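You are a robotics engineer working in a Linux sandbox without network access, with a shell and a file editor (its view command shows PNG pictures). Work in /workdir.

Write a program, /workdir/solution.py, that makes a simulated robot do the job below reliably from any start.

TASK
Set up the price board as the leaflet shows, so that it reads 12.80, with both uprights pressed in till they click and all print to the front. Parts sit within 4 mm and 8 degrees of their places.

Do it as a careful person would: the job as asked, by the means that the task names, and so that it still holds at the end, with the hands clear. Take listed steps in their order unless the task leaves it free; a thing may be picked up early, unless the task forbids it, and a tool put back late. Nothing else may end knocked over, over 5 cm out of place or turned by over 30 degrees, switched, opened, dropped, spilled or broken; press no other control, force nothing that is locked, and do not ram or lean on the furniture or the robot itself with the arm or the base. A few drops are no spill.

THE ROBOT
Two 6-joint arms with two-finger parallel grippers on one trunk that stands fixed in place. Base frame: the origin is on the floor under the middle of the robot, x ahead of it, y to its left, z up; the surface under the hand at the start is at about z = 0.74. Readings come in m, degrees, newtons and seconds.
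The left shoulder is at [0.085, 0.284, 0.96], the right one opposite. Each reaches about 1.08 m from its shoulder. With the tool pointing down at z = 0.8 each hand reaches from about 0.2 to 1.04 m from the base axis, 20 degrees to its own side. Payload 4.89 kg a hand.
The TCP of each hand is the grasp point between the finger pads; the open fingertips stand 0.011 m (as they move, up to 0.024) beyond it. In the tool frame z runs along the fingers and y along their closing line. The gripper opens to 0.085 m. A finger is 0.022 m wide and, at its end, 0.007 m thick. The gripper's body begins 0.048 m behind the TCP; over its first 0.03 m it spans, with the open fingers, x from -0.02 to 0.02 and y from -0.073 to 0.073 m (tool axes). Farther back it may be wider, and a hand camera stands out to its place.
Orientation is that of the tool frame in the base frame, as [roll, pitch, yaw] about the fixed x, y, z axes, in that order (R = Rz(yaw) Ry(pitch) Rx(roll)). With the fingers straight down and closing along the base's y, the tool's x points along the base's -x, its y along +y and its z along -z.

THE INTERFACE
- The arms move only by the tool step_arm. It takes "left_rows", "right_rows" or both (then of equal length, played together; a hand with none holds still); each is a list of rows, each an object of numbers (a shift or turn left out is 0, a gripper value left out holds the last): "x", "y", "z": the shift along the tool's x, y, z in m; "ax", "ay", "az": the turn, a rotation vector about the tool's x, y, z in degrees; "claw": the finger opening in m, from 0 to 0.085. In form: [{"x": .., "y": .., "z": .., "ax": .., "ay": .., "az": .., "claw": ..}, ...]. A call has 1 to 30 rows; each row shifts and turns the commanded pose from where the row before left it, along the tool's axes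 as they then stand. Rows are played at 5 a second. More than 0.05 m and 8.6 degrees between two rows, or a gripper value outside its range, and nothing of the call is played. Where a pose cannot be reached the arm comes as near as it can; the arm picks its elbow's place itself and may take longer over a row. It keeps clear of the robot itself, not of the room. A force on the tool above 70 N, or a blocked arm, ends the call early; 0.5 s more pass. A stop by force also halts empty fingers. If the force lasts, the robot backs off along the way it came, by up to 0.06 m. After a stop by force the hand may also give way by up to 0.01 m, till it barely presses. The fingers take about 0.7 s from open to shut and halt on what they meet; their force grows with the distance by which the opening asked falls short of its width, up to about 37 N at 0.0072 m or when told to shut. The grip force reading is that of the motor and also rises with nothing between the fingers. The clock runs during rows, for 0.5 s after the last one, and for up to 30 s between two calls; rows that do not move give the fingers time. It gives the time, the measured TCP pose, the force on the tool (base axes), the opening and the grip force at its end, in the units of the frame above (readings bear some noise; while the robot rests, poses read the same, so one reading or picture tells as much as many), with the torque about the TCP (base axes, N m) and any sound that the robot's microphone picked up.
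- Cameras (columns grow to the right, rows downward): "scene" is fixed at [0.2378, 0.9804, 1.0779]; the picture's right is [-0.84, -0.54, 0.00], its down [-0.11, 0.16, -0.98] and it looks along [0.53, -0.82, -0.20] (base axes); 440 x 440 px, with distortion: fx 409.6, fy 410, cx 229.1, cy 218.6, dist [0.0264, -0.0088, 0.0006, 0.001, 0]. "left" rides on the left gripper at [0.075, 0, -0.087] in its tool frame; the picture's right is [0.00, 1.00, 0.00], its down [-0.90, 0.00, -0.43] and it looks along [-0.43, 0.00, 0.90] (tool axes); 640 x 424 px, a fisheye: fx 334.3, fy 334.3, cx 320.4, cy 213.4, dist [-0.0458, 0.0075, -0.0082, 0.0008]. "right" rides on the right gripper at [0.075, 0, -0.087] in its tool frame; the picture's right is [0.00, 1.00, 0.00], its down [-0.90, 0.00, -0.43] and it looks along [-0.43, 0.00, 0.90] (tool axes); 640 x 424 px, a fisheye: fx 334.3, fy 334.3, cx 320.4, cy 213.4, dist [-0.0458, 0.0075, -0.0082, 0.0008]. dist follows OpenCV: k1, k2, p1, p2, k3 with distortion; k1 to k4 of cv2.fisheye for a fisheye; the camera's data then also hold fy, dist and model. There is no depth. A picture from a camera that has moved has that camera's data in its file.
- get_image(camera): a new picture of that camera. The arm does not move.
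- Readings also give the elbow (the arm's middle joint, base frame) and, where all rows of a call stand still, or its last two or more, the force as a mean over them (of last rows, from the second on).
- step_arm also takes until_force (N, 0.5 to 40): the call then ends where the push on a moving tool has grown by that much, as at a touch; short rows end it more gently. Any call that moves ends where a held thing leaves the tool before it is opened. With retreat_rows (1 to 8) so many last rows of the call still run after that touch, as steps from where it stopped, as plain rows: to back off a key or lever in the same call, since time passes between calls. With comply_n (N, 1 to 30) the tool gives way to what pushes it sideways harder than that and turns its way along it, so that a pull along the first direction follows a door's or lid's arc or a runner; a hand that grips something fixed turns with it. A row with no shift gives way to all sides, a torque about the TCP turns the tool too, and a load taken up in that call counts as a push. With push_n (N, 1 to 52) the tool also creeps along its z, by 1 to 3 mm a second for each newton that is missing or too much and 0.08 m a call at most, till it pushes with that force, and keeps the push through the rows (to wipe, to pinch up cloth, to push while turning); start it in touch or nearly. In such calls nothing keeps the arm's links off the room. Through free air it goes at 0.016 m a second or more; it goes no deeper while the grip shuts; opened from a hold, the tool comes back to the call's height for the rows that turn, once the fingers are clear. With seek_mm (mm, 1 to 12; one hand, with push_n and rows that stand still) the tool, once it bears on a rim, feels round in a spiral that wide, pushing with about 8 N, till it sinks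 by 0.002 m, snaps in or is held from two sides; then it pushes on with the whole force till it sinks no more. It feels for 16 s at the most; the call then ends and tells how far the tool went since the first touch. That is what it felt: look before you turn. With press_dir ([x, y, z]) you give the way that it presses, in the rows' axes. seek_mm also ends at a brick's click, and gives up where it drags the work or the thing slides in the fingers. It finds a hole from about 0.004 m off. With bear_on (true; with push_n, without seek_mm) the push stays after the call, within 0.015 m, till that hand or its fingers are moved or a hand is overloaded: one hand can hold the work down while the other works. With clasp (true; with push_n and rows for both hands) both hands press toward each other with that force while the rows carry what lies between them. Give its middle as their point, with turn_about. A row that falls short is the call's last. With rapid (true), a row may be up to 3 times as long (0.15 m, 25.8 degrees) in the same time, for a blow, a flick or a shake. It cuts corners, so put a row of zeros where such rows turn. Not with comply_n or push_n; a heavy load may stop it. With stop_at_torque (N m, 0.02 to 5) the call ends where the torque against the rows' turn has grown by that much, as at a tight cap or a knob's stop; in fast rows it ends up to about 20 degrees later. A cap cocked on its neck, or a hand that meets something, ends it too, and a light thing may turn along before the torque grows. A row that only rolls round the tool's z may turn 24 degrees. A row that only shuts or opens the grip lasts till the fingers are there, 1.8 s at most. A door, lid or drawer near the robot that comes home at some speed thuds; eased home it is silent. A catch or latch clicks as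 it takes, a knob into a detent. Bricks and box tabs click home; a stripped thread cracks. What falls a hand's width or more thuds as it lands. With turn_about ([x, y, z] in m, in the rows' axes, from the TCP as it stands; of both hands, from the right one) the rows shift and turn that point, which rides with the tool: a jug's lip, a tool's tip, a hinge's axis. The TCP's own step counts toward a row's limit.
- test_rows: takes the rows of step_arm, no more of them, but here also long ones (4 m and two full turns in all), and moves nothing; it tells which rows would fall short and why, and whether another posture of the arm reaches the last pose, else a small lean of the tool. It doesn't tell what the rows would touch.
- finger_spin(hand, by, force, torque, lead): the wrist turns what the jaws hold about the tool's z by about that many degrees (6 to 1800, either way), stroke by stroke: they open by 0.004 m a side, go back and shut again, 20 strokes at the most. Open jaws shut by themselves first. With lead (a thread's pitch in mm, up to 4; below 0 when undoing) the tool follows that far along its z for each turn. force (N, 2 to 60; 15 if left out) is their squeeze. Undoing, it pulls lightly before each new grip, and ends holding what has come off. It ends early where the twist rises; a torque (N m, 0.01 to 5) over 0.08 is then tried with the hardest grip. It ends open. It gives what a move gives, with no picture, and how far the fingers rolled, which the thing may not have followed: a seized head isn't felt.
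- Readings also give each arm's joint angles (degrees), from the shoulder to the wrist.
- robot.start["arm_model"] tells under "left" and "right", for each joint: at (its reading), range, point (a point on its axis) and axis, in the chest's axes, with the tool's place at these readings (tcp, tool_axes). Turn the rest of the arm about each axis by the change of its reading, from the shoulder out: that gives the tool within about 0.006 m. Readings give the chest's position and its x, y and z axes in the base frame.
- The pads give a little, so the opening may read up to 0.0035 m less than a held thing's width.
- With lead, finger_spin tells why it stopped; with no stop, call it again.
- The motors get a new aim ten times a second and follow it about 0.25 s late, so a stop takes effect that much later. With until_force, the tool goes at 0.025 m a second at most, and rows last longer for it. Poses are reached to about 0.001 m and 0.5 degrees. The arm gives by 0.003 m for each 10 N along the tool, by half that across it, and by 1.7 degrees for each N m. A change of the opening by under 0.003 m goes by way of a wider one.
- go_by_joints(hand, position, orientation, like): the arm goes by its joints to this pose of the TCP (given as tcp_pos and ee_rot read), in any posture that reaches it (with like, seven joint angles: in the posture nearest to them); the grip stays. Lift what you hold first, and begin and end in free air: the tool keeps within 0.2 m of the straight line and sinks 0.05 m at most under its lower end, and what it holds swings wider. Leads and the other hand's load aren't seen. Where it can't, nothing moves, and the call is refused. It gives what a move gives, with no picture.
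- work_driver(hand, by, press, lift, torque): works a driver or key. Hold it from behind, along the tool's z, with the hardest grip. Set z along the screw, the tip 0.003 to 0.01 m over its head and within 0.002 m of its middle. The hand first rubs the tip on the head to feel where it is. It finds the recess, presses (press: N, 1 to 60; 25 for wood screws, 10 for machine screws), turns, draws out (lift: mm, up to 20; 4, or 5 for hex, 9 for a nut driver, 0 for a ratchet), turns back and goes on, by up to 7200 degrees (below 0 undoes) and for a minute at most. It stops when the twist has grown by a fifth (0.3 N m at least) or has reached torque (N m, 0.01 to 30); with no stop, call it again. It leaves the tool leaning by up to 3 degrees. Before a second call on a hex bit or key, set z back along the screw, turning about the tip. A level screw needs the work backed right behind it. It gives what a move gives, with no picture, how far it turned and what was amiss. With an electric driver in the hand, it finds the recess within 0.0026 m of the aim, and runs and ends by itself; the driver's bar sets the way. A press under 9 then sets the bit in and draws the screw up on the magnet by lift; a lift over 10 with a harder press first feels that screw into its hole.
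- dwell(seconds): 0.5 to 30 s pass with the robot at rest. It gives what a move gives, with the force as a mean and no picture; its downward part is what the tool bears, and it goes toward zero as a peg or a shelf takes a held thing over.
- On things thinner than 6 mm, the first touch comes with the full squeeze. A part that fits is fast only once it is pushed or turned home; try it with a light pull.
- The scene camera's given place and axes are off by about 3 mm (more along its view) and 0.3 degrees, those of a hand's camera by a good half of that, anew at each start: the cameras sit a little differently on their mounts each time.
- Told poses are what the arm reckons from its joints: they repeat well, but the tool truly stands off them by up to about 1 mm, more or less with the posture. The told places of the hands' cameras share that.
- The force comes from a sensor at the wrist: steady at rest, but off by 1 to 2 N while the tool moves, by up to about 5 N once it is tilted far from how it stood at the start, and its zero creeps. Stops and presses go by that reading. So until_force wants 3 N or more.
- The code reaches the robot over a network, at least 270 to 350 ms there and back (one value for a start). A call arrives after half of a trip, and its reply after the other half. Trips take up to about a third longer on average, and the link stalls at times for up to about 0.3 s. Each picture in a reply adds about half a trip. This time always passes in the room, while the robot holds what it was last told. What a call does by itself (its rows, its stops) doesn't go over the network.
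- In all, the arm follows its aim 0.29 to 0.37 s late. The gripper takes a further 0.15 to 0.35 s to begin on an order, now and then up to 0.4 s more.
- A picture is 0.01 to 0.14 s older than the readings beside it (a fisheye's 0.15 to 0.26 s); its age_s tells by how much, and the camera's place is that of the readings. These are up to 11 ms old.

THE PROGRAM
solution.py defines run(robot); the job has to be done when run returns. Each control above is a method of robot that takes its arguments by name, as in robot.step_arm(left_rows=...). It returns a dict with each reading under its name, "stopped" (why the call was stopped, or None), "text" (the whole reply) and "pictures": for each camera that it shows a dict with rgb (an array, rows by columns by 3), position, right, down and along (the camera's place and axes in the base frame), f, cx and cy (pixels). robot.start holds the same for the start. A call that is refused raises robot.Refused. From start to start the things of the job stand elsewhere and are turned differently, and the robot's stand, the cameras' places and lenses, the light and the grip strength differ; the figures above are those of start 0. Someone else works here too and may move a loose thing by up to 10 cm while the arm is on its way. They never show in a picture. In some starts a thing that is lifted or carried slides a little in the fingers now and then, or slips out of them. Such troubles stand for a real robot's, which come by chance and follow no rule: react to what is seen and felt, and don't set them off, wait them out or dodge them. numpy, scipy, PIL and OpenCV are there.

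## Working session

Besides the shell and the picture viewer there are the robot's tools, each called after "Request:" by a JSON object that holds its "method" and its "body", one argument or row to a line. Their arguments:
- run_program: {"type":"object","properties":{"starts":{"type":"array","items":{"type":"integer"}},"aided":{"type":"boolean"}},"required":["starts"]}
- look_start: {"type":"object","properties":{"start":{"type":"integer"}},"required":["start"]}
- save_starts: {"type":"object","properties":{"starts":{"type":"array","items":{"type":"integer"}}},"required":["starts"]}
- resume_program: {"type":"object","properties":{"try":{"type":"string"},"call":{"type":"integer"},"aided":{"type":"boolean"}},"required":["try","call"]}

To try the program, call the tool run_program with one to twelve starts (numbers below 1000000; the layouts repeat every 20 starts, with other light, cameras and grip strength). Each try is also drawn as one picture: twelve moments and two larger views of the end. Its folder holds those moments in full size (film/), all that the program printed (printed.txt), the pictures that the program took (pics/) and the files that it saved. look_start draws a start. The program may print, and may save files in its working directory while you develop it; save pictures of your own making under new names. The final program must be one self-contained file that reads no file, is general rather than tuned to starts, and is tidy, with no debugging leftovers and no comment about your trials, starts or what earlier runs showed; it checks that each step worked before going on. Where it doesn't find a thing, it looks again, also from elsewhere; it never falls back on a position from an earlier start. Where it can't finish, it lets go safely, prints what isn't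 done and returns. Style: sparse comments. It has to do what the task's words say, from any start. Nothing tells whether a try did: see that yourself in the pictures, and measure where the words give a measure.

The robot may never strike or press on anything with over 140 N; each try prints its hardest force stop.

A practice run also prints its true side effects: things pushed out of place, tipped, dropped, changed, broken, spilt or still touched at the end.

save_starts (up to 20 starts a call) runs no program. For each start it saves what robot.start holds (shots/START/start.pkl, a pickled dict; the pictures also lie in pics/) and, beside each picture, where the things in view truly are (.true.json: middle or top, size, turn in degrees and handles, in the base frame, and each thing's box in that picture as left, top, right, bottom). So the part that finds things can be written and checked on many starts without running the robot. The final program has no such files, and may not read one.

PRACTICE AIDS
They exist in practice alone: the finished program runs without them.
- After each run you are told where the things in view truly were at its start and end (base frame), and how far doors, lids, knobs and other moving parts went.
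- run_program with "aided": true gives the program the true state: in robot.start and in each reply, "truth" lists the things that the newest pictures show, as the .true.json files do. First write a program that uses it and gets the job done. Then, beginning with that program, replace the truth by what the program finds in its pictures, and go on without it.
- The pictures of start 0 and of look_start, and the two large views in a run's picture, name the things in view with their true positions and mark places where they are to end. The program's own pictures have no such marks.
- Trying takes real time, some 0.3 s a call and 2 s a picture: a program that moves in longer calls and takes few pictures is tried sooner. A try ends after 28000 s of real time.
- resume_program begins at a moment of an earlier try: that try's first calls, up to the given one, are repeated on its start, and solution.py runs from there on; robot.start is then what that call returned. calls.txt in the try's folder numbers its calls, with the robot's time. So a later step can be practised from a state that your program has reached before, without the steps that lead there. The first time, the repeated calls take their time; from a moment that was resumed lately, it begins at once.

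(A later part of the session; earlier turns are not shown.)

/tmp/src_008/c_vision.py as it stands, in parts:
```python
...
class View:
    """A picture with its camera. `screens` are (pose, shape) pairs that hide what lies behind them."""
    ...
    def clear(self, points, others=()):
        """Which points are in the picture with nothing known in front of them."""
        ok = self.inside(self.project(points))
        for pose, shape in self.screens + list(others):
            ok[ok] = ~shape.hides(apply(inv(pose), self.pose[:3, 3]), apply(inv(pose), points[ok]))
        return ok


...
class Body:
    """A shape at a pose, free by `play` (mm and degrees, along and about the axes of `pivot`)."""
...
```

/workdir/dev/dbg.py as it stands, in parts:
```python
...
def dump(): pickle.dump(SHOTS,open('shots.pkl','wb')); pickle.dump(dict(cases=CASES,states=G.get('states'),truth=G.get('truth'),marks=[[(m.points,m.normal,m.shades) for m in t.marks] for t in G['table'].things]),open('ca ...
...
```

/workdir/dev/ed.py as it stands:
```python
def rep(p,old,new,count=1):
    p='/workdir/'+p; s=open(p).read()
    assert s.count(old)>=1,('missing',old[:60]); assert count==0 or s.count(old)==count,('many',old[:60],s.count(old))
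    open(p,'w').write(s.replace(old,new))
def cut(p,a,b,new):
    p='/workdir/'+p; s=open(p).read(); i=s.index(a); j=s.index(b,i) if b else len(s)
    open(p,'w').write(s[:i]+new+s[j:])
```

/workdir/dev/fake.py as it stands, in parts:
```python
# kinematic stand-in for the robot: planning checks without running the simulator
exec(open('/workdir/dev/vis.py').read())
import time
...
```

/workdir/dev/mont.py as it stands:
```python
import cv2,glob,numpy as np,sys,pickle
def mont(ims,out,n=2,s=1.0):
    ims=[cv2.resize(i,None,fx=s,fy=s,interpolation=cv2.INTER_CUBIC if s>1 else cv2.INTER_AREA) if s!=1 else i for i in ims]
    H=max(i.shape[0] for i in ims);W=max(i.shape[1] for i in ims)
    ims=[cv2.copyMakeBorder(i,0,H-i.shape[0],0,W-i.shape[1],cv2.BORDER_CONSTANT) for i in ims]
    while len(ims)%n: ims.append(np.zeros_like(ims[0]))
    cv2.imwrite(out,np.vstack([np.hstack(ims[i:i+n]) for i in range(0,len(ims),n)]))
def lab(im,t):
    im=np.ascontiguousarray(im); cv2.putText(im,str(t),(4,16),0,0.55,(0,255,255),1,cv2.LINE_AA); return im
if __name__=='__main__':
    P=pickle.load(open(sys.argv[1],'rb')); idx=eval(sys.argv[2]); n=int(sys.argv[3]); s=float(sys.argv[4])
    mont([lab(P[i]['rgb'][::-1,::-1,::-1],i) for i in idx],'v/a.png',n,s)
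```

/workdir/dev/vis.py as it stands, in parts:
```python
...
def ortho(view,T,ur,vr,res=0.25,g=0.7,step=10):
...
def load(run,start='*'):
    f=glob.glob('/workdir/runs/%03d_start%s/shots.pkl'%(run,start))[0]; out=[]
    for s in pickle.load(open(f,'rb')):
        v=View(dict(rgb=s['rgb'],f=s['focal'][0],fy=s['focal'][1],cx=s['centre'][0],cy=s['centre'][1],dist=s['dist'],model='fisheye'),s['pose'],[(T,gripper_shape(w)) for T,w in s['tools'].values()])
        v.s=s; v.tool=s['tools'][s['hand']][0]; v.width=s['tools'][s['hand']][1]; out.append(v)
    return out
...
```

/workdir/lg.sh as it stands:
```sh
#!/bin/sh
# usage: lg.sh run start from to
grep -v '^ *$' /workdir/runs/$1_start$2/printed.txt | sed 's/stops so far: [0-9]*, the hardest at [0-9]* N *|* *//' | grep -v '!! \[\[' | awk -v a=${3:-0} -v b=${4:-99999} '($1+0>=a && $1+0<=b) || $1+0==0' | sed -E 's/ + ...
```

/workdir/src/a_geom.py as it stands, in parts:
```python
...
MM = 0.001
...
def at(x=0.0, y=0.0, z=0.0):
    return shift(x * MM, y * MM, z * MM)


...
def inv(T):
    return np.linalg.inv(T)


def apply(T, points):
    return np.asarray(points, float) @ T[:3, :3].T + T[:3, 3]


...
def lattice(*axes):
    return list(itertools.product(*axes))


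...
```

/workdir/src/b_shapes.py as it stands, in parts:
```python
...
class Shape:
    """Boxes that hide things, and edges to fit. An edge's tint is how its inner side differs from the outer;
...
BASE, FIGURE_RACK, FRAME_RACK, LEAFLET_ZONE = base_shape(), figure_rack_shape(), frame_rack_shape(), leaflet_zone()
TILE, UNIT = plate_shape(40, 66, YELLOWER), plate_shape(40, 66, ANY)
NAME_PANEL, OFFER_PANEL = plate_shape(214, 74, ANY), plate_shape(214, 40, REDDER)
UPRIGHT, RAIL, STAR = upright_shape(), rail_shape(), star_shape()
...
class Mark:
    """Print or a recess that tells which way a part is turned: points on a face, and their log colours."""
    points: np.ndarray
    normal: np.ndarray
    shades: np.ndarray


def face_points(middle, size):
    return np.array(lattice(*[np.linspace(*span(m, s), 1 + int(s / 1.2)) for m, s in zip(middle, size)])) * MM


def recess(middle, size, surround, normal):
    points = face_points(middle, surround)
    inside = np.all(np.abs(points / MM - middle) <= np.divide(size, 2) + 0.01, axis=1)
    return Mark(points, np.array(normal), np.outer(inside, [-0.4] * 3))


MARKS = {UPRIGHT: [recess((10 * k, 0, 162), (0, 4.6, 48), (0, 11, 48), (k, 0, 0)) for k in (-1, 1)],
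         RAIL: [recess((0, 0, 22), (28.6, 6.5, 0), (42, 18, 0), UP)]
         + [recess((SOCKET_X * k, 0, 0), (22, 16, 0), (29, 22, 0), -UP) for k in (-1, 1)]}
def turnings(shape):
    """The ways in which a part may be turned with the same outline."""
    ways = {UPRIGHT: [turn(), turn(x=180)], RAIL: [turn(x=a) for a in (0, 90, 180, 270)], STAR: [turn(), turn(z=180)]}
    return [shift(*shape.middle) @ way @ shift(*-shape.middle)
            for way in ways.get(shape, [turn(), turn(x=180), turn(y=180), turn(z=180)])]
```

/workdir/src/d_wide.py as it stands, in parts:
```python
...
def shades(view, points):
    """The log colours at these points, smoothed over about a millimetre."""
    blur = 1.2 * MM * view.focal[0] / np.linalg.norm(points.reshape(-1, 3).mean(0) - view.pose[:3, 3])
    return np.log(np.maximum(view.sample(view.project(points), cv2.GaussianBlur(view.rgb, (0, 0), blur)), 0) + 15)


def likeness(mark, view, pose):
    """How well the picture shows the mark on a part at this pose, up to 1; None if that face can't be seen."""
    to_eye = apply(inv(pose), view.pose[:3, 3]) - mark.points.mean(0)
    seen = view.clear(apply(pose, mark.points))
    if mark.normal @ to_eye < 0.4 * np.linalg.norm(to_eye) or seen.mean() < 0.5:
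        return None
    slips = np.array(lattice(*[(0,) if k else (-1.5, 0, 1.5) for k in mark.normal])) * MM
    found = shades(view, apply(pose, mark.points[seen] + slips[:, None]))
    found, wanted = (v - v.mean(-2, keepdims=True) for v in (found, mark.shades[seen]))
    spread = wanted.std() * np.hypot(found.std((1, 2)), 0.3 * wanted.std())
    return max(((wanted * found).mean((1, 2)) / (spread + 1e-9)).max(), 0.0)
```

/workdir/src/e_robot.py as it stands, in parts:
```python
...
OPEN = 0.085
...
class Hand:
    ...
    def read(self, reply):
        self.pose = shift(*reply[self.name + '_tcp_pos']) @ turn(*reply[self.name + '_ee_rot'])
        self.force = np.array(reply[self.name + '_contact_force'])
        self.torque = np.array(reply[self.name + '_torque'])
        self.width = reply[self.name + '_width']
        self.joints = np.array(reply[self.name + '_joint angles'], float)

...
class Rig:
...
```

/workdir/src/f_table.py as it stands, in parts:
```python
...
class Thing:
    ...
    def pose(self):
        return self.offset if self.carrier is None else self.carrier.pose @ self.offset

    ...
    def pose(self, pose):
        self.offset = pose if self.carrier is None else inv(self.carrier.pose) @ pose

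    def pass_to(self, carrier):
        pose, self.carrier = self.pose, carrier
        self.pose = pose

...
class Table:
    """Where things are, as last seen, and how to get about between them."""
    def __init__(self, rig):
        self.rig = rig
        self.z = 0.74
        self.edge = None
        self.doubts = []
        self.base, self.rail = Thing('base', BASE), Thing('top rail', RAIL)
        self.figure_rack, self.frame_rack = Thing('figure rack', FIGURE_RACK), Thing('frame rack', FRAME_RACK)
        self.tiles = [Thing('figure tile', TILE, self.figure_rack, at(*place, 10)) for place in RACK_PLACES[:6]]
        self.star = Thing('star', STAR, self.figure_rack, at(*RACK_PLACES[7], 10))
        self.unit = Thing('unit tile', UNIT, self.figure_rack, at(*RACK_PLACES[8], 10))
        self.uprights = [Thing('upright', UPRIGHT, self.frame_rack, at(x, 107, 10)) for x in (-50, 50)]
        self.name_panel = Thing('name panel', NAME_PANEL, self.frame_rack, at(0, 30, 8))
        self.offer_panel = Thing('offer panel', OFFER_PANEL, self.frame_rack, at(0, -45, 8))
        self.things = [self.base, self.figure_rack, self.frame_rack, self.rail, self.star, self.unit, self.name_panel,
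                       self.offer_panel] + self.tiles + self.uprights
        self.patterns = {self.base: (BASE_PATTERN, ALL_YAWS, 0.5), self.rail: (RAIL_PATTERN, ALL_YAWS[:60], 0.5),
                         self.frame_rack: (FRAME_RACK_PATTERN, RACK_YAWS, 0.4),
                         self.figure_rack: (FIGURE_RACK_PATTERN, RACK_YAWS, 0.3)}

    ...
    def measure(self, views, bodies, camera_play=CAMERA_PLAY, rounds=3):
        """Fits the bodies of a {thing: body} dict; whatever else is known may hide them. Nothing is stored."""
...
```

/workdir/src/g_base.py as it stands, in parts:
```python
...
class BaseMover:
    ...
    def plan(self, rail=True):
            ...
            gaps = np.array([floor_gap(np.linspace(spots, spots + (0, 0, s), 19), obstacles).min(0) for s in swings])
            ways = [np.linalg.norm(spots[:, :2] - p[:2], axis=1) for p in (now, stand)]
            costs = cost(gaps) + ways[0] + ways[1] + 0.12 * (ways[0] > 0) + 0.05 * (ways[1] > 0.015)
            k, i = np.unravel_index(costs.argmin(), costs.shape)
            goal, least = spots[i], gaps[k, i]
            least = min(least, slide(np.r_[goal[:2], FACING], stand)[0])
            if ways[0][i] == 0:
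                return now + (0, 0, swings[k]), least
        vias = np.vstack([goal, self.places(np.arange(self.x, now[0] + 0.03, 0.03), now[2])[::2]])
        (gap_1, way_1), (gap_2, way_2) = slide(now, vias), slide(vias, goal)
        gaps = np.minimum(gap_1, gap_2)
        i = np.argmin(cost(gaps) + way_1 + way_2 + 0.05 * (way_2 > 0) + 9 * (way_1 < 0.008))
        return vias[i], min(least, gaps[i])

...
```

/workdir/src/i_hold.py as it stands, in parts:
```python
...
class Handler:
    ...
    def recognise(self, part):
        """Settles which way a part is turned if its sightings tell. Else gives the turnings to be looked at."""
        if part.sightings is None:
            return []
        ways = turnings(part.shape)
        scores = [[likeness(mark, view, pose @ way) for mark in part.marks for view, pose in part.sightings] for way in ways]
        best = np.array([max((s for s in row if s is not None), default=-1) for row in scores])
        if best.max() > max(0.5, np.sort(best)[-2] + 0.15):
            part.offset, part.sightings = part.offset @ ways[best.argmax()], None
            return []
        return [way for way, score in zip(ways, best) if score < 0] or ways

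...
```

View /workdir/v/a.png

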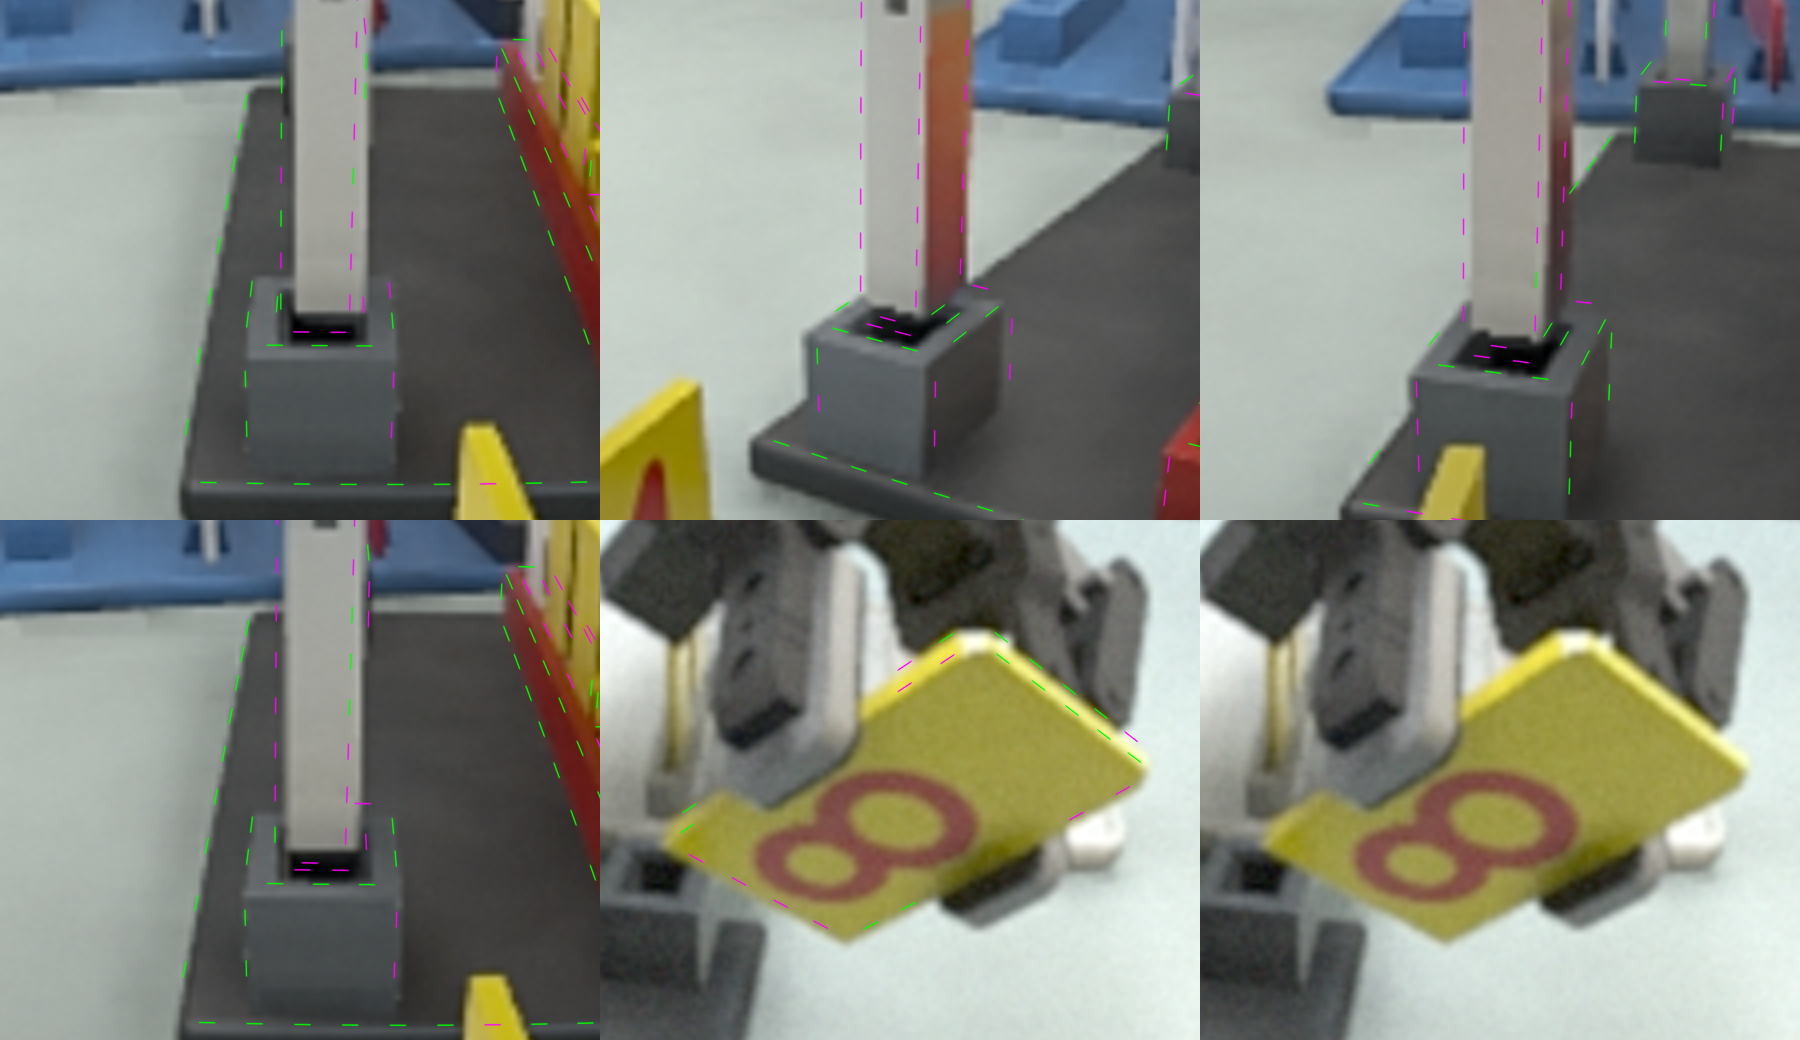

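```bash
cd /workdir && ./lg.sh 016 4 1060 1170 | cut -c1-220 | head -30; cat > dev/t.py <<'E'
exec(open('/workdir/dev/vis.py').read())
SH=[BASE,FIGURE_RACK,FRAME_RACK,RAIL,STAR,UNIT,NAME_PANEL,OFFER_PANEL]+[TILE]*6+[UPRIGHT]*2
def show(run,start,name,i,j):
    V=load(run,start); C=pickle.load(open('/workdir/runs/%03d_start%d/cases.pkl'%(run,start),'rb'))
    k=[t[0] for t in V[i].s['things']].index(name); m=Mark(*C['marks'][k][0]); v=V[i]; pose=V[j].s['things'][k][1]
    if j!=i:
        c=V[j].s['things'][k][2]; pose=v.s['tools'][c][0]@inv(V[j].s['tools'][c][0])@pose
    seen=v.clear(apply(pose,m.points)); f=shades(v,apply(pose,m.points)); print(name,i,likeness(m,v,pose),seen.mean())
    def im(sh,ok):
        a=np.zeros((70,50,3),np.uint8); u=np.round((m.points[:,0]/MM+25)/1.2).astype(int); w=np.round((68-m.points[:,2]/MM)/1.2).astype(int)
        a[w[ok],u[ok]]=np.clip(np.exp(sh[ok])-15,0,255)[:,::-1]; return cv2.resize(a,None,fx=5,fy=5,interpolation=0)
    return [im(m.shades,seen|True),im(f,seen)]
ims=show(16,2,'tile 8',84,85)+show(16,2,'unit tile',31,32)+show(16,4,'unit tile',33,34)+show(16,4,'tile 1',131,132)+show(16,4,'tile 1',130,132)+show(16,2,'unit tile',30,32)+show(16,4,'unit tile',32,34)
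mont(ims,'/workdir/v/a.png',8,1)
E
python3 dev/t.py
```

```text
1060 !! heard: snap [[718.0, 317.0, 898.0, 85.3], [695.0, 186.0, 908.0, 20.0]]
1060 bring -5 True [-0.4 1.4 -0.6 0.4 0.2 -0.2]
1065 sight #183 ba 0.76/96 up 0.96/94 L0.84 at [-0.4 0.2 0.9 -0.3 -0.2 0.2]
1065 PART name panel call 499
1096 close True right w 4.1/4.0 c y d [0.0 0.0 -1.0] [0.0 0.0 67.2] world [-0.0 0.0 -1.0] off [-0.4 -0.3 0.2]
1102 !! heard: thud [[566.0, 109.0, 1040.0, 85.3], [738.0, -176.0, 1099.0, 8.1]]
1102 DROP at [738.0 -176.5 1098.7]
1104 TROUBLE a part slipped out of the right hand
1139 pin #194 na 0.84/213 region 1.63 1.48 [770.1 -167.3 765.3]
1139 found [770.1 -167.3 765.3] up [0.19, -0.98, -0.01] 7s
1139 recognise 0 [[0.84, 0.82, 0.69], [], [0.05, 0.05, 0.04], []]
1162 close True right w 73.9/74.0 c z d [-0.3 1.0 0.0] [1.8 -8.5 37.0] world [-0.0 0.1 -1.0] off [-0.7 0.4 -0.4]
1164 TROUBLE the hands cannot meet with the name panel
1164 TROUBLE the hands cannot meet with the name panel
1164 TROUBLE the hands cannot meet with the name panel
1164 TROUBLE the hands cannot meet with the name panel
1164 TROUBLE the hands cannot meet with the name panel
1164 TROUBLE the hands cannot meet with the name panel
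1164 TROUBLE the hands cannot meet with the name panel
1164 TROUBLE the hands cannot meet with the name panel
1164 TROUBLE the hands cannot meet with the name panel
1164 TROUBLE the hands cannot meet with the name panel
1164 TROUBLE the hands cannot meet with the name panel
1164 TROUBLE the hands cannot meet with the name panel
1164 TROUBLE the hands cannot meet with the name panel
1164 TROUBLE the hands cannot meet with the name panel
1164 TROUBLE the hands cannot meet with the name panel
1164 TROUBLE the hands cannot meet with the name panel
1164 TROUBLE the hands cannot meet with the name panel
1164 TROUBLE the hands cannot meet with the name panel
tile 8 84 0.40457964 0.9608574091332712
unit tile 31 0.0 0.5181733457595527
unit tile 33 0.20502108 0.5181733457595527
tile 1 131 0.2855493 0.5181733457595527
tile 1 130 None 1.0
unit tile 30 None 0.5340167753960857
unit tile 32 None 1.0
```

View /workdir/v/a.png

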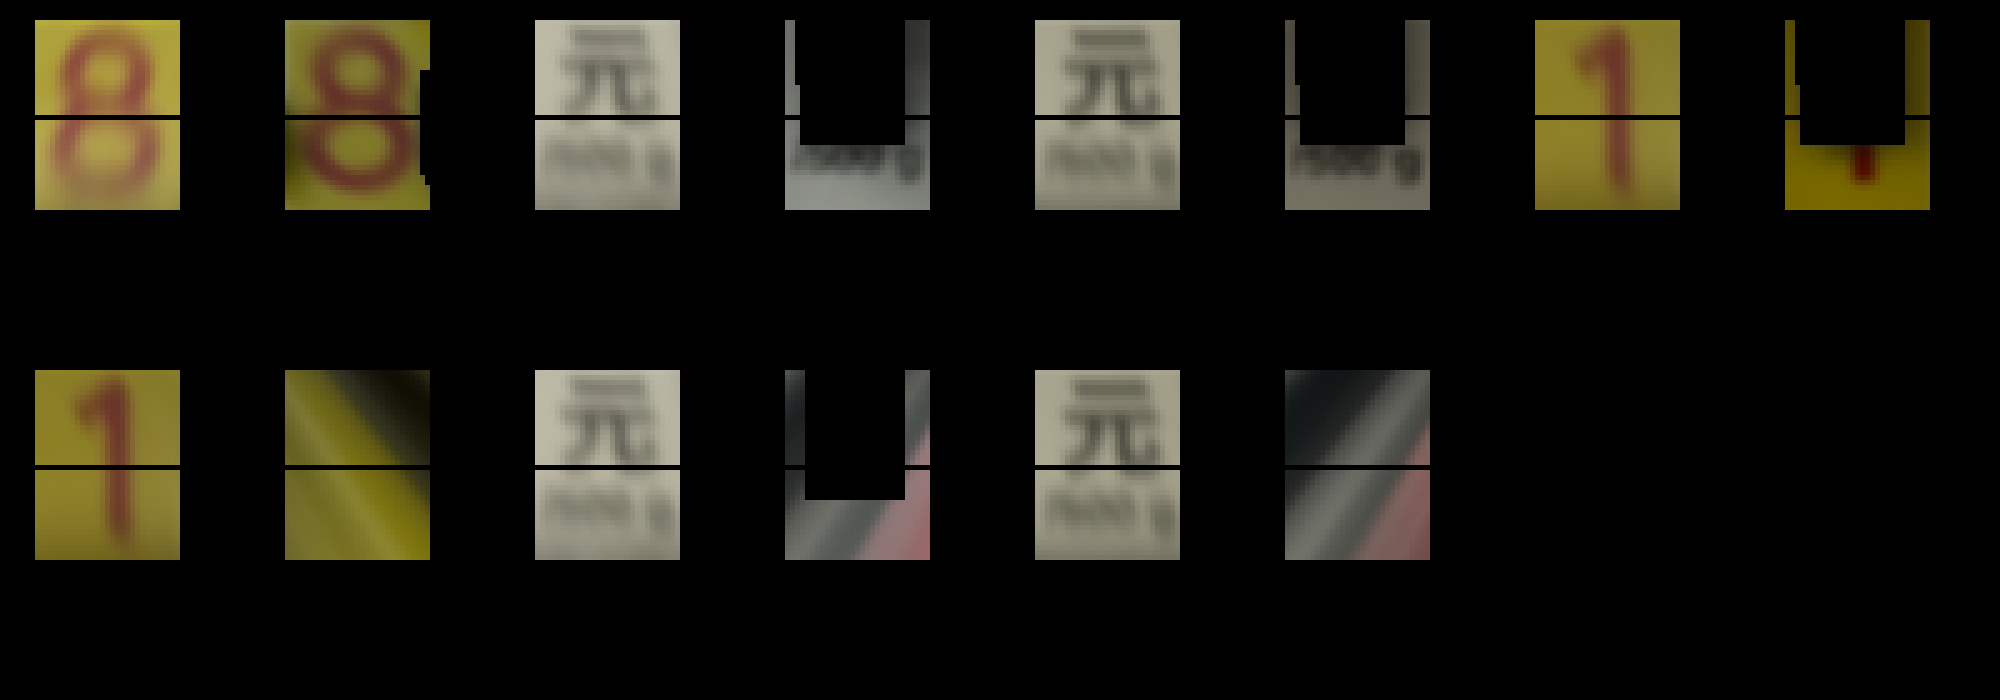

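```bash
cd /workdir && nproc; free -g | head -2; grep -H "left the tool" runs/*/printed.txt | sed -E 's/ +/ /g; s/runs\///; s/\/printed.txt//' | cut -c1-200; ls runs | tr '\n' ' '; grep -c "left the tool" runs/*/calls.txt | grep -v ':0'
```

```text
2
               total        used        free      shared  buff/cache   available
Mem:               3           0           2           0           0           3
004_start8: rows 5 [0.7637, 0.0868, 0.8394] [179.8, 0.1, 98.1] F [0.1, -0.1, -0.2] [0.01, 0.0, 0.01] w 0.0 16.8 stopped in row 5 (left hand): the held thing left the tool; the commanded pose is now th
008_start4:!! 384.4 take name panel stopped in row 8 (right hand): the held thing left the tool [[534.0, 92.0, 1037.0, 85.3], [748.0, -260.0, 1083.0, 0.0]]
008_start9:!! 315.3 take upright stopped in row 13 (right hand): the held thing left the tool [[662.0, 277.0, 883.0, 85.3], [741.0, 1.0, 982.0, 0.0]]
013_start0: 156 !! stopped in row 6 (left hand): the held thing left the tool [[673.0, 403.0, 852.0, 0.0], [518.0, -24.0, 864.0, 85.1]]
014_start6: 71 !! stopped in row 15 (right hand): the held thing left the tool [[500.0, 403.0, 1099.0, 85.1], [636.0, 50.0, 783.0, 0.0]]
015_start10: 271 !! stopped in row 7 (left hand): the held thing left the tool [[708.0, 355.0, 969.0, 0.0], [584.0, 96.0, 863.0, 85.2]]
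016_start2: 356 !! stopped in row 6 (left hand): the held thing left the tool [[680.0, 415.0, 852.0, 0.0], [591.0, 42.0, 863.0, 85.2]]
002_start0 003_start8 004_start8 005_start8 006_start15 006_start17 006_start2 007_start0 008_start0 008_start1 008_start3 008_start4 008_start5 008_start9 009_start17 010_start17 011_start0 011_start1 012_start0 012_start1 013_start0 013_start1 014_start0 014_start6 015_start10 015_start16 015_start19 015_start7 016_start2 016_start3 016_start4 016_start5 
```

```bash
cd /workdir && cat >> dev/vis.py <<'E'
def restore(run,start,i,V=None,C=None):
    """A table as it was known at shot i."""
    V=V or load(run,start); s=V[i].s
    C=C or pickle.load(open('/workdir/runs/%03d_start%d/cases.pkl'%(run,start),'rb'))
    class R: pass
    r=R(); r.start=pickle.load(open(f'/workdir/shots/{start%20}/start.pkl','rb'))
    rig=Rig(r); t=Table(rig); t.edge=s['edge']
    for h in rig.hands: h.pose,h.width=s['tools'][h.name]; h.aim=h.pose; h.claw=min(h.width,OPEN); h.joints=s['joints'][h.name]
    for x,(n,p,c),ms in zip(t.things,s['things'],C['marks']):
        x.name=n; x.carrier=None; x.offset=p if p is not None else np.eye(4); x.lost=p is None; x.marks=list(MARKS.get(x.shape,())) or [Mark(*m) for m in ms]
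    by={x.name:x for x in t.things[:3]}; by.update({h.name:h for h in rig.hands})
    for x,(n,p,c) in zip(t.things,s['things']):
        x.pass_to(by.get(c))
        if c in ('left','right'): by[c].holds=by[c].width
    return rig,t,V
E
cat > dev/lk.py <<'E'
exec(open('/workdir/dev/vis.py').read())
data=[]
for run,start in [(16,2),(16,3),(16,4),(15,7),(15,16),(15,19)]:
    V=load(run,start); C=pickle.load(open('/workdir/runs/%03d_start%d/cases.pkl'%(run,start),'rb'))
    for i in range(len(V)-1):
        if V[i].s['hand']=='left' and V[i+1].s['hand']=='right' and V[i].s['tag'].startswith(('sight','held')) and V[i].s['tag']==V[i+1].s['tag'] and not (run,start)==(16,3) or (run,start)==(16,3) and V[i].s['hand']=='left' and V[i].s['tag'].startswith(('sight','held')) and i<180:
            rig,t,_=restore(run,start,i,V,C); held=[x for x in t.things if x.carrier in rig.hands]
            if not held: continue
            p=held[0]; b=Body(p.shape,p.pose,(3,1,3,.7,3,.7),inv(p.offset),reach=6); vs=t.measure(V[i:i+2],{p:b})
            if b.match>0.6:
                for v in vs:
                    v.rgb=v.rgb.astype(np.uint8); v.s=None
                    if any(likeness(m,View.__new__(View).__class__ and (lambda w:(setattr(w,'rgb',w.rgb.astype(np.float32)),w)[1])(copy.copy(v)),b.pose@w) is not None for m in p.marks for w in turnings(p.shape)):
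                        k=t.things.index(p); data.append((run,start,i,k,p.name,b.pose,dict(v.__dict__,screens=[(T,s.boxes) for T,s in v.screens]),[(m.points,m.normal,m.shades) for m in p.marks]))
pickle.dump(data,open('/tmp/lk.pkl','wb')); print(len(data))
E
time python3 dev/lk.py
```

```text
254
real	0m31.024s
user	0m28.461s
sys	0m2.647s
```

```bash
cd /workdir && cat > dev/lk2.py <<'E'
exec(open('/workdir/dev/vis.py').read())
SH=[BASE,FIGURE_RACK,FRAME_RACK,RAIL,STAR,UNIT,NAME_PANEL,OFFER_PANEL]+[TILE]*6+[UPRIGHT]*2
data=pickle.load(open('/tmp/lk.pkl','rb'))
def like2(mark,view,pose,wave=0.03,sl=(-2,-1,0,1,2),floor=0.3):
    to_eye = apply(inv(pose), view.pose[:3, 3]) - mark.points.mean(0)
    seen = view.clear(apply(pose, mark.points))
    if mark.normal @ to_eye < 0.4 * np.linalg.norm(to_eye) or seen.mean() < 0.5:
        return None
    points=mark.points[seen]; size=np.ptp(mark.points,axis=0)
    waves=np.array(lattice(*[np.arange(1+int(2*s/wave))/max(s,1e-9) for s in size]))
    basis=np.cos(np.pi*waves*(points-mark.points.min(0))[:,None]).prod(2)
    slips = np.array(lattice(*[(0,) if k else sl for k in mark.normal])) * MM
    found = shades(view, apply(pose, points + slips[:, None]))
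    P=np.linalg.pinv(basis,1e-3)
    found, wanted = (v - basis@(P@v) for v in (found, mark.shades[seen]))
    spread = wanted.std() * np.hypot(found.std((1, 2)), floor * wanted.std())
    return max(((wanted * found).mean((1, 2)) / (spread + 1e-9)).max(), 0.0)
res={}
for run,start,i,k,name,pose,d,ms in data:
    v=View.__new__(View); v.__dict__.update(d); v.rgb=v.rgb.astype(np.float32); sc=[]
    for T,b in v.screens: s=Shape(); s.boxes=b; sc.append((T,s))
    v.screens=sc; ms=[Mark(*m) for m in ms]
    for fi,f in enumerate([likeness,like2,lambda *a:like2(*a,wave=0.02)]):
        for wi,w in enumerate(turnings(SH[k])):
            s=[x for x in (f(m,v,pose@w) for m in ms) if x is not None]
            if s: res.setdefault((name[:4],fi,wi>0),[]).append((round(float(max(s)),2),run,start,i))
for k in sorted(res):
    a=sorted(res[k]); print(k,len(a),'low' if not k[2] else 'high',[x[0] for x in (a[:8] if not k[2] else a[::-1][:8])],'med',a[len(a)//2][0], (a[0] if not k[2] else a[-1])[1:])
E
time python3 dev/lk2.py
```

```text
('name', 0, False) 12 low [0.78, 0.78, 0.8, 0.8, 0.81, 0.82, 0.82, 0.82] med 0.82 (15, 7, 115)
('name', 0, True) 12 high [0.15, 0.12, 0.1, 0.08, 0.06, 0.06, 0.05, 0.04] med 0.06 (15, 7, 117)
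('name', 1, False) 12 low [0.85, 0.85, 0.86, 0.86, 0.9, 0.93, 0.93, 0.93] med 0.93 (15, 7, 117)
('name', 1, True) 12 high [0.12, 0.12, 0.12, 0.11, 0.08, 0.08, 0.08, 0.08] med 0.08 (15, 7, 119)
('name', 2, False) 12 low [0.82, 0.82, 0.83, 0.83, 0.9, 0.92, 0.93, 0.93] med 0.93 (15, 7, 115)
('name', 2, True) 12 high [0.13, 0.12, 0.12, 0.12, 0.09, 0.09, 0.09, 0.08] med 0.09 (15, 7, 119)
('offe', 0, False) 14 low [0.7, 0.7, 0.7, 0.72, 0.72, 0.74, 0.75, 0.75] med 0.75 (15, 7, 130)
('offe', 0, True) 14 high [0.25, 0.25, 0.24, 0.24, 0.2, 0.2, 0.19, 0.18] med 0.19 (15, 16, 133)
('offe', 1, False) 14 low [0.74, 0.75, 0.75, 0.75, 0.76, 0.77, 0.78, 0.78] med 0.78 (15, 16, 127)
('offe', 1, True) 14 high [0.18, 0.15, 0.15, 0.14, 0.14, 0.13, 0.12, 0.12] med 0.12 (15, 7, 130)
('offe', 2, False) 14 low [0.78, 0.78, 0.78, 0.79, 0.79, 0.8, 0.81, 0.81] med 0.81 (15, 7, 130)
('offe', 2, True) 14 high [0.1, 0.09, 0.09, 0.08, 0.08, 0.08, 0.08, 0.07] med 0.08 (15, 16, 131)
('star', 0, False) 70 low [0.68, 0.73, 0.73, 0.73, 0.74, 0.75, 0.75, 0.75] med 0.82 (15, 19, 165)
('star', 1, False) 70 low [0.81, 0.82, 0.83, 0.83, 0.84, 0.84, 0.85, 0.85] med 0.91 (15, 16, 241)
('star', 2, False) 70 low [0.7, 0.72, 0.73, 0.73, 0.78, 0.8, 0.8, 0.81] med 0.87 (15, 16, 241)
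('tile', 0, False) 16 low [0.26, 0.26, 0.27, 0.32, 0.33, 0.4, 0.4, 0.48] med 0.52 (16, 4, 130)
('tile', 0, True) 75 high [0.49, 0.45, 0.44, 0.43, 0.42, 0.42, 0.41, 0.41] med 0.13 (16, 4, 90)
('tile', 1, False) 16 low [0.57, 0.61, 0.62, 0.64, 0.7, 0.71, 0.73, 0.76] med 0.76 (16, 2, 83)
('tile', 1, True) 75 high [0.48, 0.45, 0.45, 0.45, 0.43, 0.43, 0.43, 0.42] med 0.15 (16, 3, 68)
('tile', 2, False) 16 low [0.66, 0.74, 0.75, 0.75, 0.76, 0.78, 0.78, 0.79] med 0.81 (16, 2, 83)
('tile', 2, True) 75 high [0.51, 0.51, 0.51, 0.49, 0.49, 0.49, 0.48, 0.48] med 0.19 (16, 4, 86)
('top ', 0, False) 9 low [0.8, 0.8, 0.81, 0.81, 0.81, 0.81, 0.85, 0.85] med 0.81 (15, 7, 147)
('top ', 0, True) 9 high [0.68, 0.67, 0.63, 0.62, 0.62, 0.58, 0.57, 0.57] med 0.62 (15, 7, 147)
('top ', 1, False) 9 low [0.83, 0.83, 0.83, 0.83, 0.83, 0.83, 0.83, 0.84] med 0.83 (15, 7, 147)
('top ', 1, True) 9 high [0.69, 0.68, 0.68, 0.68, 0.67, 0.66, 0.66, 0.65] med 0.67 (15, 7, 147)
('top ', 2, False) 9 low [0.83, 0.83, 0.83, 0.83, 0.84, 0.84, 0.84, 0.84] med 0.84 (15, 7, 147)
('top ', 2, True) 9 high [0.58, 0.57, 0.56, 0.47, 0.46, 0.46, 0.45, 0.44] med 0.46 (15, 7, 147)
('unit', 0, False) 9 low [0.0, 0.0, 0.0, 0.0, 0.14, 0.14, 0.18, 0.19] med 0.14 (16, 2, 26)
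('unit', 0, True) 40 high [0.79, 0.68, 0.64, 0.22, 0.21, 0.17, 0.14, 0.13] med 0.06 (16, 3, 25)
('unit', 1, False) 9 low [0.0, 0.0, 0.0, 0.73, 0.75, 0.8, 0.8, 0.8] med 0.75 (16, 2, 26)
('unit', 1, True) 40 high [0.88, 0.74, 0.73, 0.34, 0.33, 0.33, 0.32, 0.31] med 0.14 (16, 3, 25)
('unit', 2, False) 9 low [0.0, 0.0, 0.0, 0.76, 0.78, 0.79, 0.79, 0.8] med 0.78 (16, 2, 26)
('unit', 2, True) 40 high [0.88, 0.78, 0.75, 0.17, 0.17, 0.17, 0.17, 0.15] med 0.07 (16, 3, 25)
('upri', 0, False) 9 low [0.2, 0.2, 0.22, 0.23, 0.49, 0.54, 0.86, 0.86] med 0.49 (16, 3, 157)
('upri', 0, True) 38 high [0.31, 0.28, 0.15, 0.12, 0.1, 0.08, 0.07, 0.07] med 0.0 (16, 4, 173)
('upri', 1, False) 9 low [0.19, 0.32, 0.33, 0.34, 0.61, 0.7, 0.86, 0.88] med 0.61 (16, 3, 159)
('upri', 1, True) 38 high [0.36, 0.36, 0.22, 0.21, 0.17, 0.17, 0.14, 0.14] med 0.0 (16, 4, 173)
('upri', 2, False) 9 low [0.15, 0.21, 0.24, 0.27, 0.63, 0.73, 0.86, 0.89] med 0.63 (16, 3, 159)
('upri', 2, True) 38 high [0.43, 0.43, 0.3, 0.26, 0.19, 0.18, 0.17, 0.16] med 0.0 (16, 4, 173)
real	0m53.778s
user	1m26.151s
sys	0m0.376s
```

```bash
cd /workdir && cat > dev/t.py <<'E'
exec(open('/workdir/dev/vis.py').read())
data=pickle.load(open('/tmp/lk.pkl','rb')); ims=[]
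for run,start,i,k,name,pose,d,ms in data:
    if name!='upright': continue
    v=View.__new__(View); v.__dict__.update(d); v.rgb=v.rgb.astype(np.float32)
    eye=apply(inv(pose),v.pose[:3,3])-(0,0,0.1); sd=np.sign(eye[0])
    if abs(eye[0])<0.35*np.linalg.norm(eye): continue
    T=pose@at(10*sd,0,0)@np.array([[0,0,1,0],[1,0,0,0],[0,1,0,0],[0,0,0,1.]])
    ims.append(lab(ortho(v,T,(-15,15),(-5,215),0.3,1,1000),'%d %d'%(start,i)))
print(len(ims)); mont(ims[:18]+ims[18::3],'/workdir/v/a.png',20,1)
E
python3 dev/t.py
```

```text
40
```

View /workdir/v/a.png

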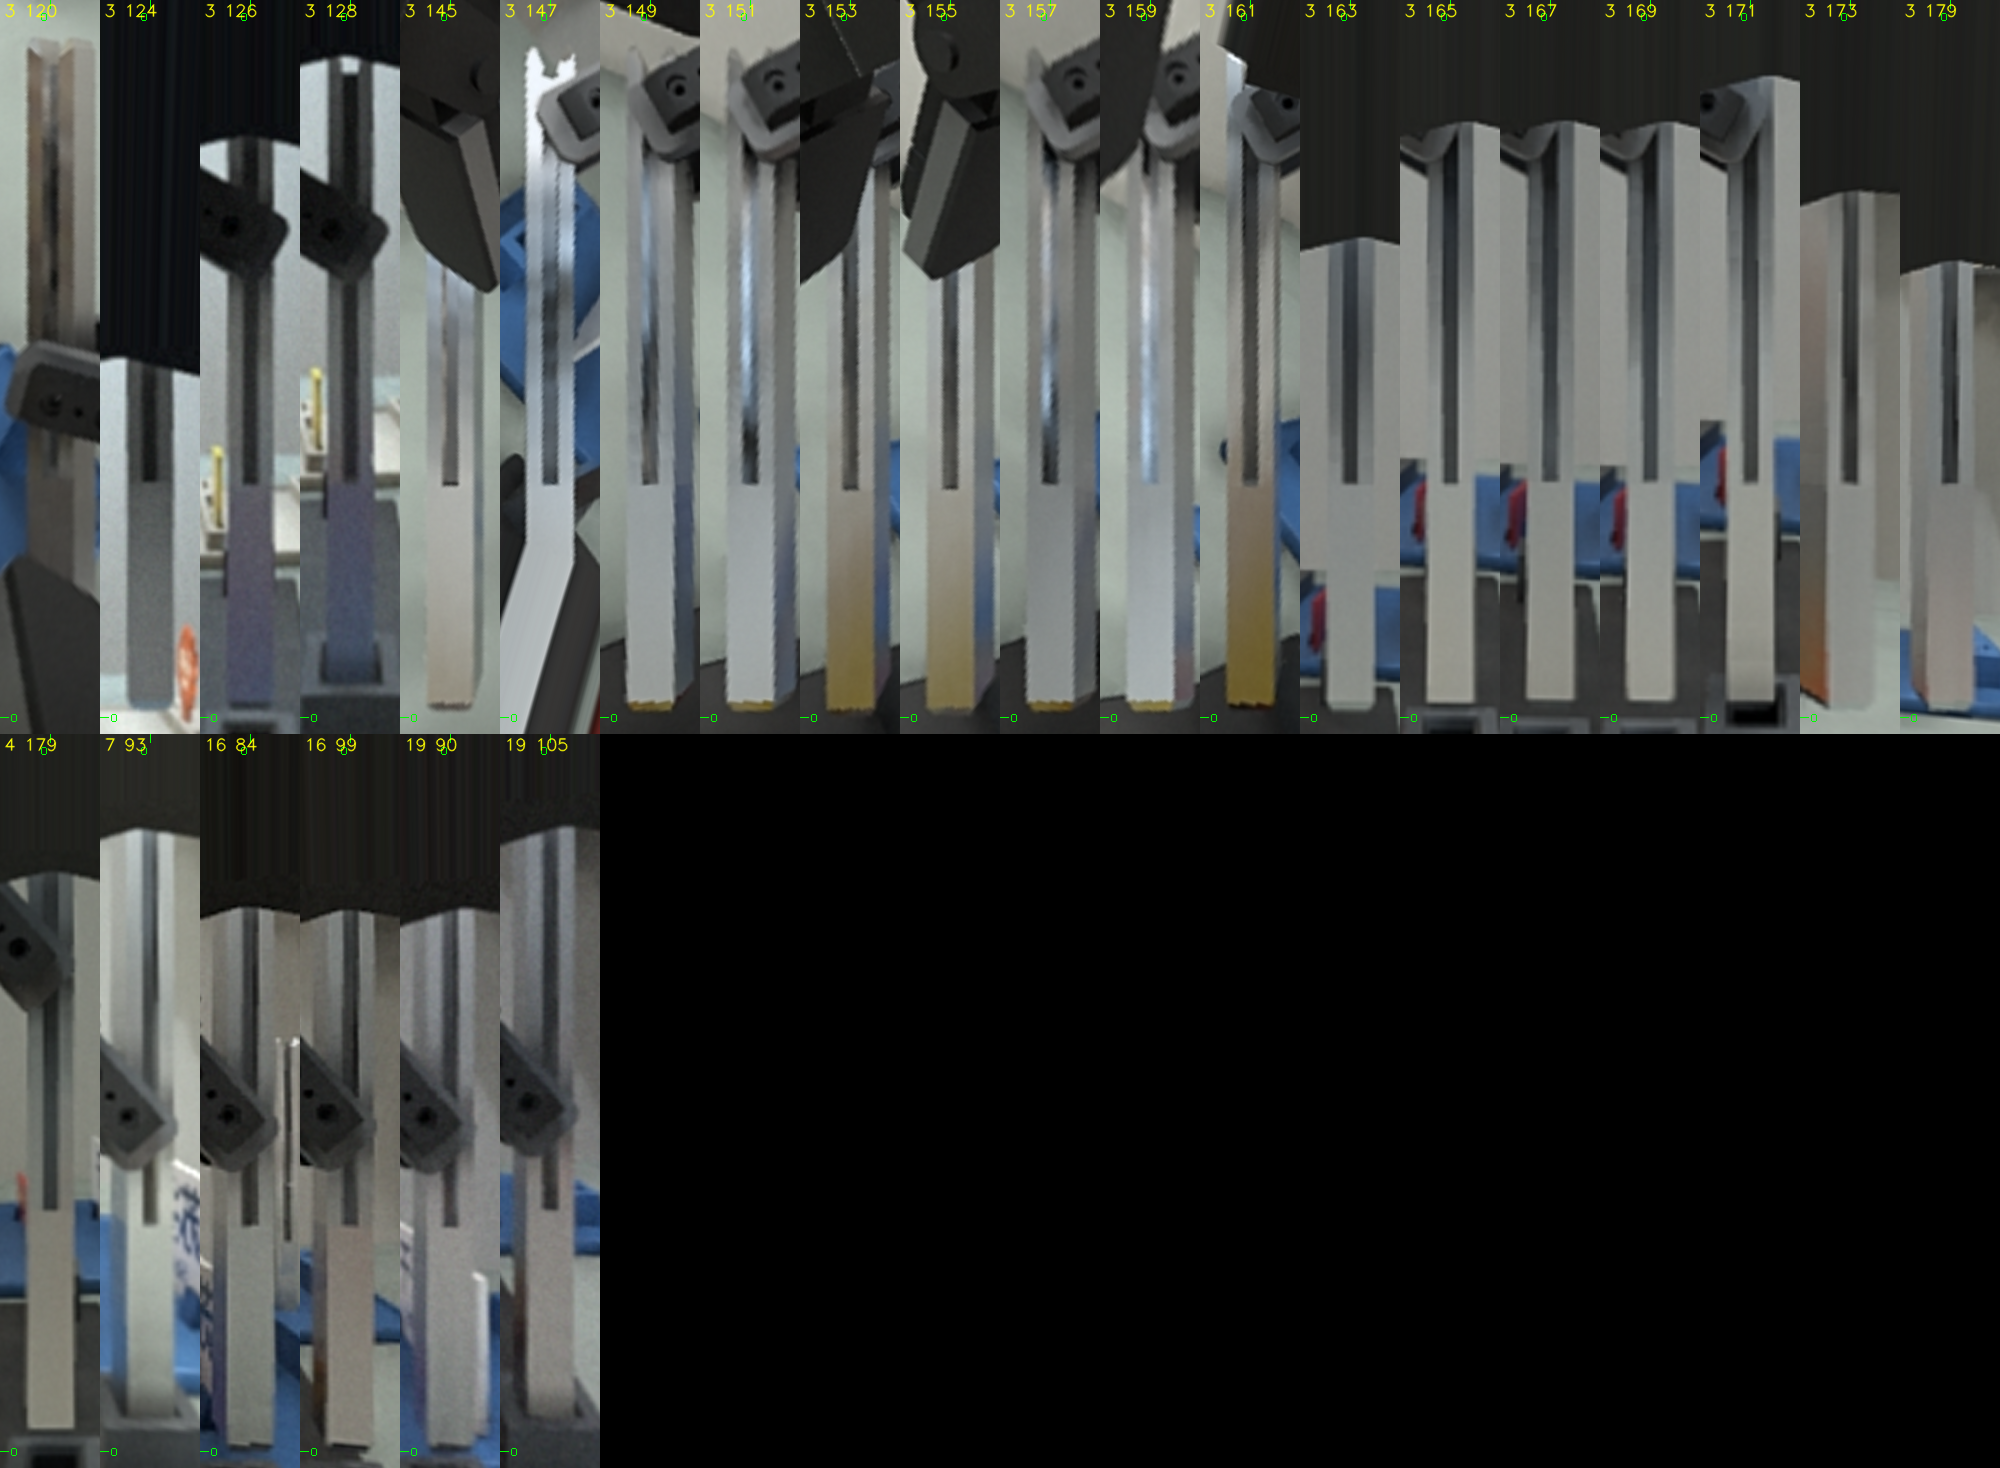

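```bash
cd /workdir && cat > dev/t.py <<'E'
exec(open('/workdir/dev/ed.py').read())
cut('src/d_wide.py','    slips = np.array(lattice(*[(0,) if k else (-1.5',None,'''    points, size = mark.points[seen], np.ptp(mark.points, axis=0)
    waves = np.array(lattice(*[np.arange(1 + int(s / 0.01)) / max(s, MM) for s in size]))
    shading = np.cos(np.pi * waves * (points - mark.points.min(0))[:, None]).prod(2)
    detail = np.linalg.pinv(shading, 1e-3)
    slips = np.array(lattice(*[(0,) if k else (-2, -1, 0, 1, 2) for k in mark.normal])) * MM
    found = shades(view, apply(pose, points + slips[:, None]))
    found = found - shading @ (detail @ found)
    if mark.shades is None:
        return 1 - 0.03 / (found.std((1, 2)).min() + 0.03)
    wanted = mark.shades[seen] - shading @ (detail @ mark.shades[seen])
    spread = wanted.std() * np.hypot(found.std((1, 2)), 0.3 * wanted.std())
    return max(((wanted * found).mean((1, 2)) / (spread + 1e-9)).max(), 0.0)
''')
rep('src/b_shapes.py','''"""Print or a recess that tells which way a part is turned: points on a face, and their log colours."""
    points: np.ndarray
    normal: np.ndarray
    shades: np.ndarray''','''"""Print or a recess that tells which way a part is turned: points on a face, and their log colours.
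    A shiny groove has no colours of its own; it shows by not being plain."""
    points: np.ndarray
    normal: np.ndarray
    shades: np.ndarray = None''')
rep('src/b_shapes.py','recess((10 * k, 0, 162), (0, 4.6, 48), (0, 11, 48), (k, 0, 0))','Mark(face_points((10 * k, 0, 162), (0, 8.5, 48)), np.array((k, 0, 0)))')
rep('src/i_hold.py','if best.max() > max(0.5, np.sort(best)[-2] + 0.15):','if best.max() > max(0.62 - 0.01 * len(part.sightings), np.sort(best)[-2] + 0.15):')
rep('src/i_hold.py','if score < 0] or ways','if score < 0] or [ways[best.argmax()]]')
rep('src/g_base.py','np.arange(self.x, now[0] + 0.03, 0.03)','np.arange(self.x, max(now[0], self.x) + 0.03, 0.03)')
E
python3 dev/t.py; sed -i 's/\[likeness,like2,lambda \*a:like2(\*a,wave=0.02)\]/[likeness]/; s/ms=\[Mark(\*m) for m in ms\]/ms=MARKS.get(SH[k]) or [Mark(*m) for m in ms]/' dev/lk2.py; python3 dev/lk2.py
```

```text
('name', 0, False) 12 low [0.82, 0.82, 0.83, 0.83, 0.9, 0.92, 0.93, 0.93] med 0.93 (15, 7, 115)
('name', 0, True) 12 high [0.13, 0.12, 0.12, 0.12, 0.09, 0.09, 0.09, 0.08] med 0.09 (15, 7, 119)
('offe', 0, False) 14 low [0.78, 0.78, 0.78, 0.79, 0.79, 0.8, 0.81, 0.81] med 0.81 (15, 7, 130)
('offe', 0, True) 14 high [0.1, 0.09, 0.09, 0.08, 0.08, 0.08, 0.08, 0.07] med 0.08 (15, 16, 131)
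('star', 0, False) 70 low [0.7, 0.72, 0.73, 0.73, 0.78, 0.8, 0.8, 0.81] med 0.87 (15, 16, 241)
('tile', 0, False) 16 low [0.66, 0.74, 0.75, 0.75, 0.76, 0.78, 0.78, 0.79] med 0.81 (16, 2, 83)
('tile', 0, True) 75 high [0.51, 0.51, 0.51, 0.49, 0.49, 0.49, 0.48, 0.48] med 0.19 (16, 4, 86)
('top ', 0, False) 9 low [0.83, 0.83, 0.83, 0.83, 0.84, 0.84, 0.84, 0.84] med 0.84 (15, 7, 147)
('top ', 0, True) 9 high [0.58, 0.57, 0.56, 0.47, 0.46, 0.46, 0.45, 0.44] med 0.46 (15, 7, 147)
('unit', 0, False) 9 low [0.0, 0.0, 0.0, 0.76, 0.78, 0.79, 0.79, 0.8] med 0.78 (16, 2, 26)
('unit', 0, True) 40 high [0.88, 0.78, 0.75, 0.17, 0.17, 0.17, 0.17, 0.15] med 0.07 (16, 3, 25)
('upri', 0, False) 9 low [0.59, 0.67, 0.69, 0.76, 0.77, 0.82, 0.84, 0.87] med 0.77 (16, 3, 149)
('upri', 0, True) 38 high [0.49, 0.47, 0.46, 0.45, 0.44, 0.42, 0.41, 0.39] med 0.22 (15, 16, 88)
```

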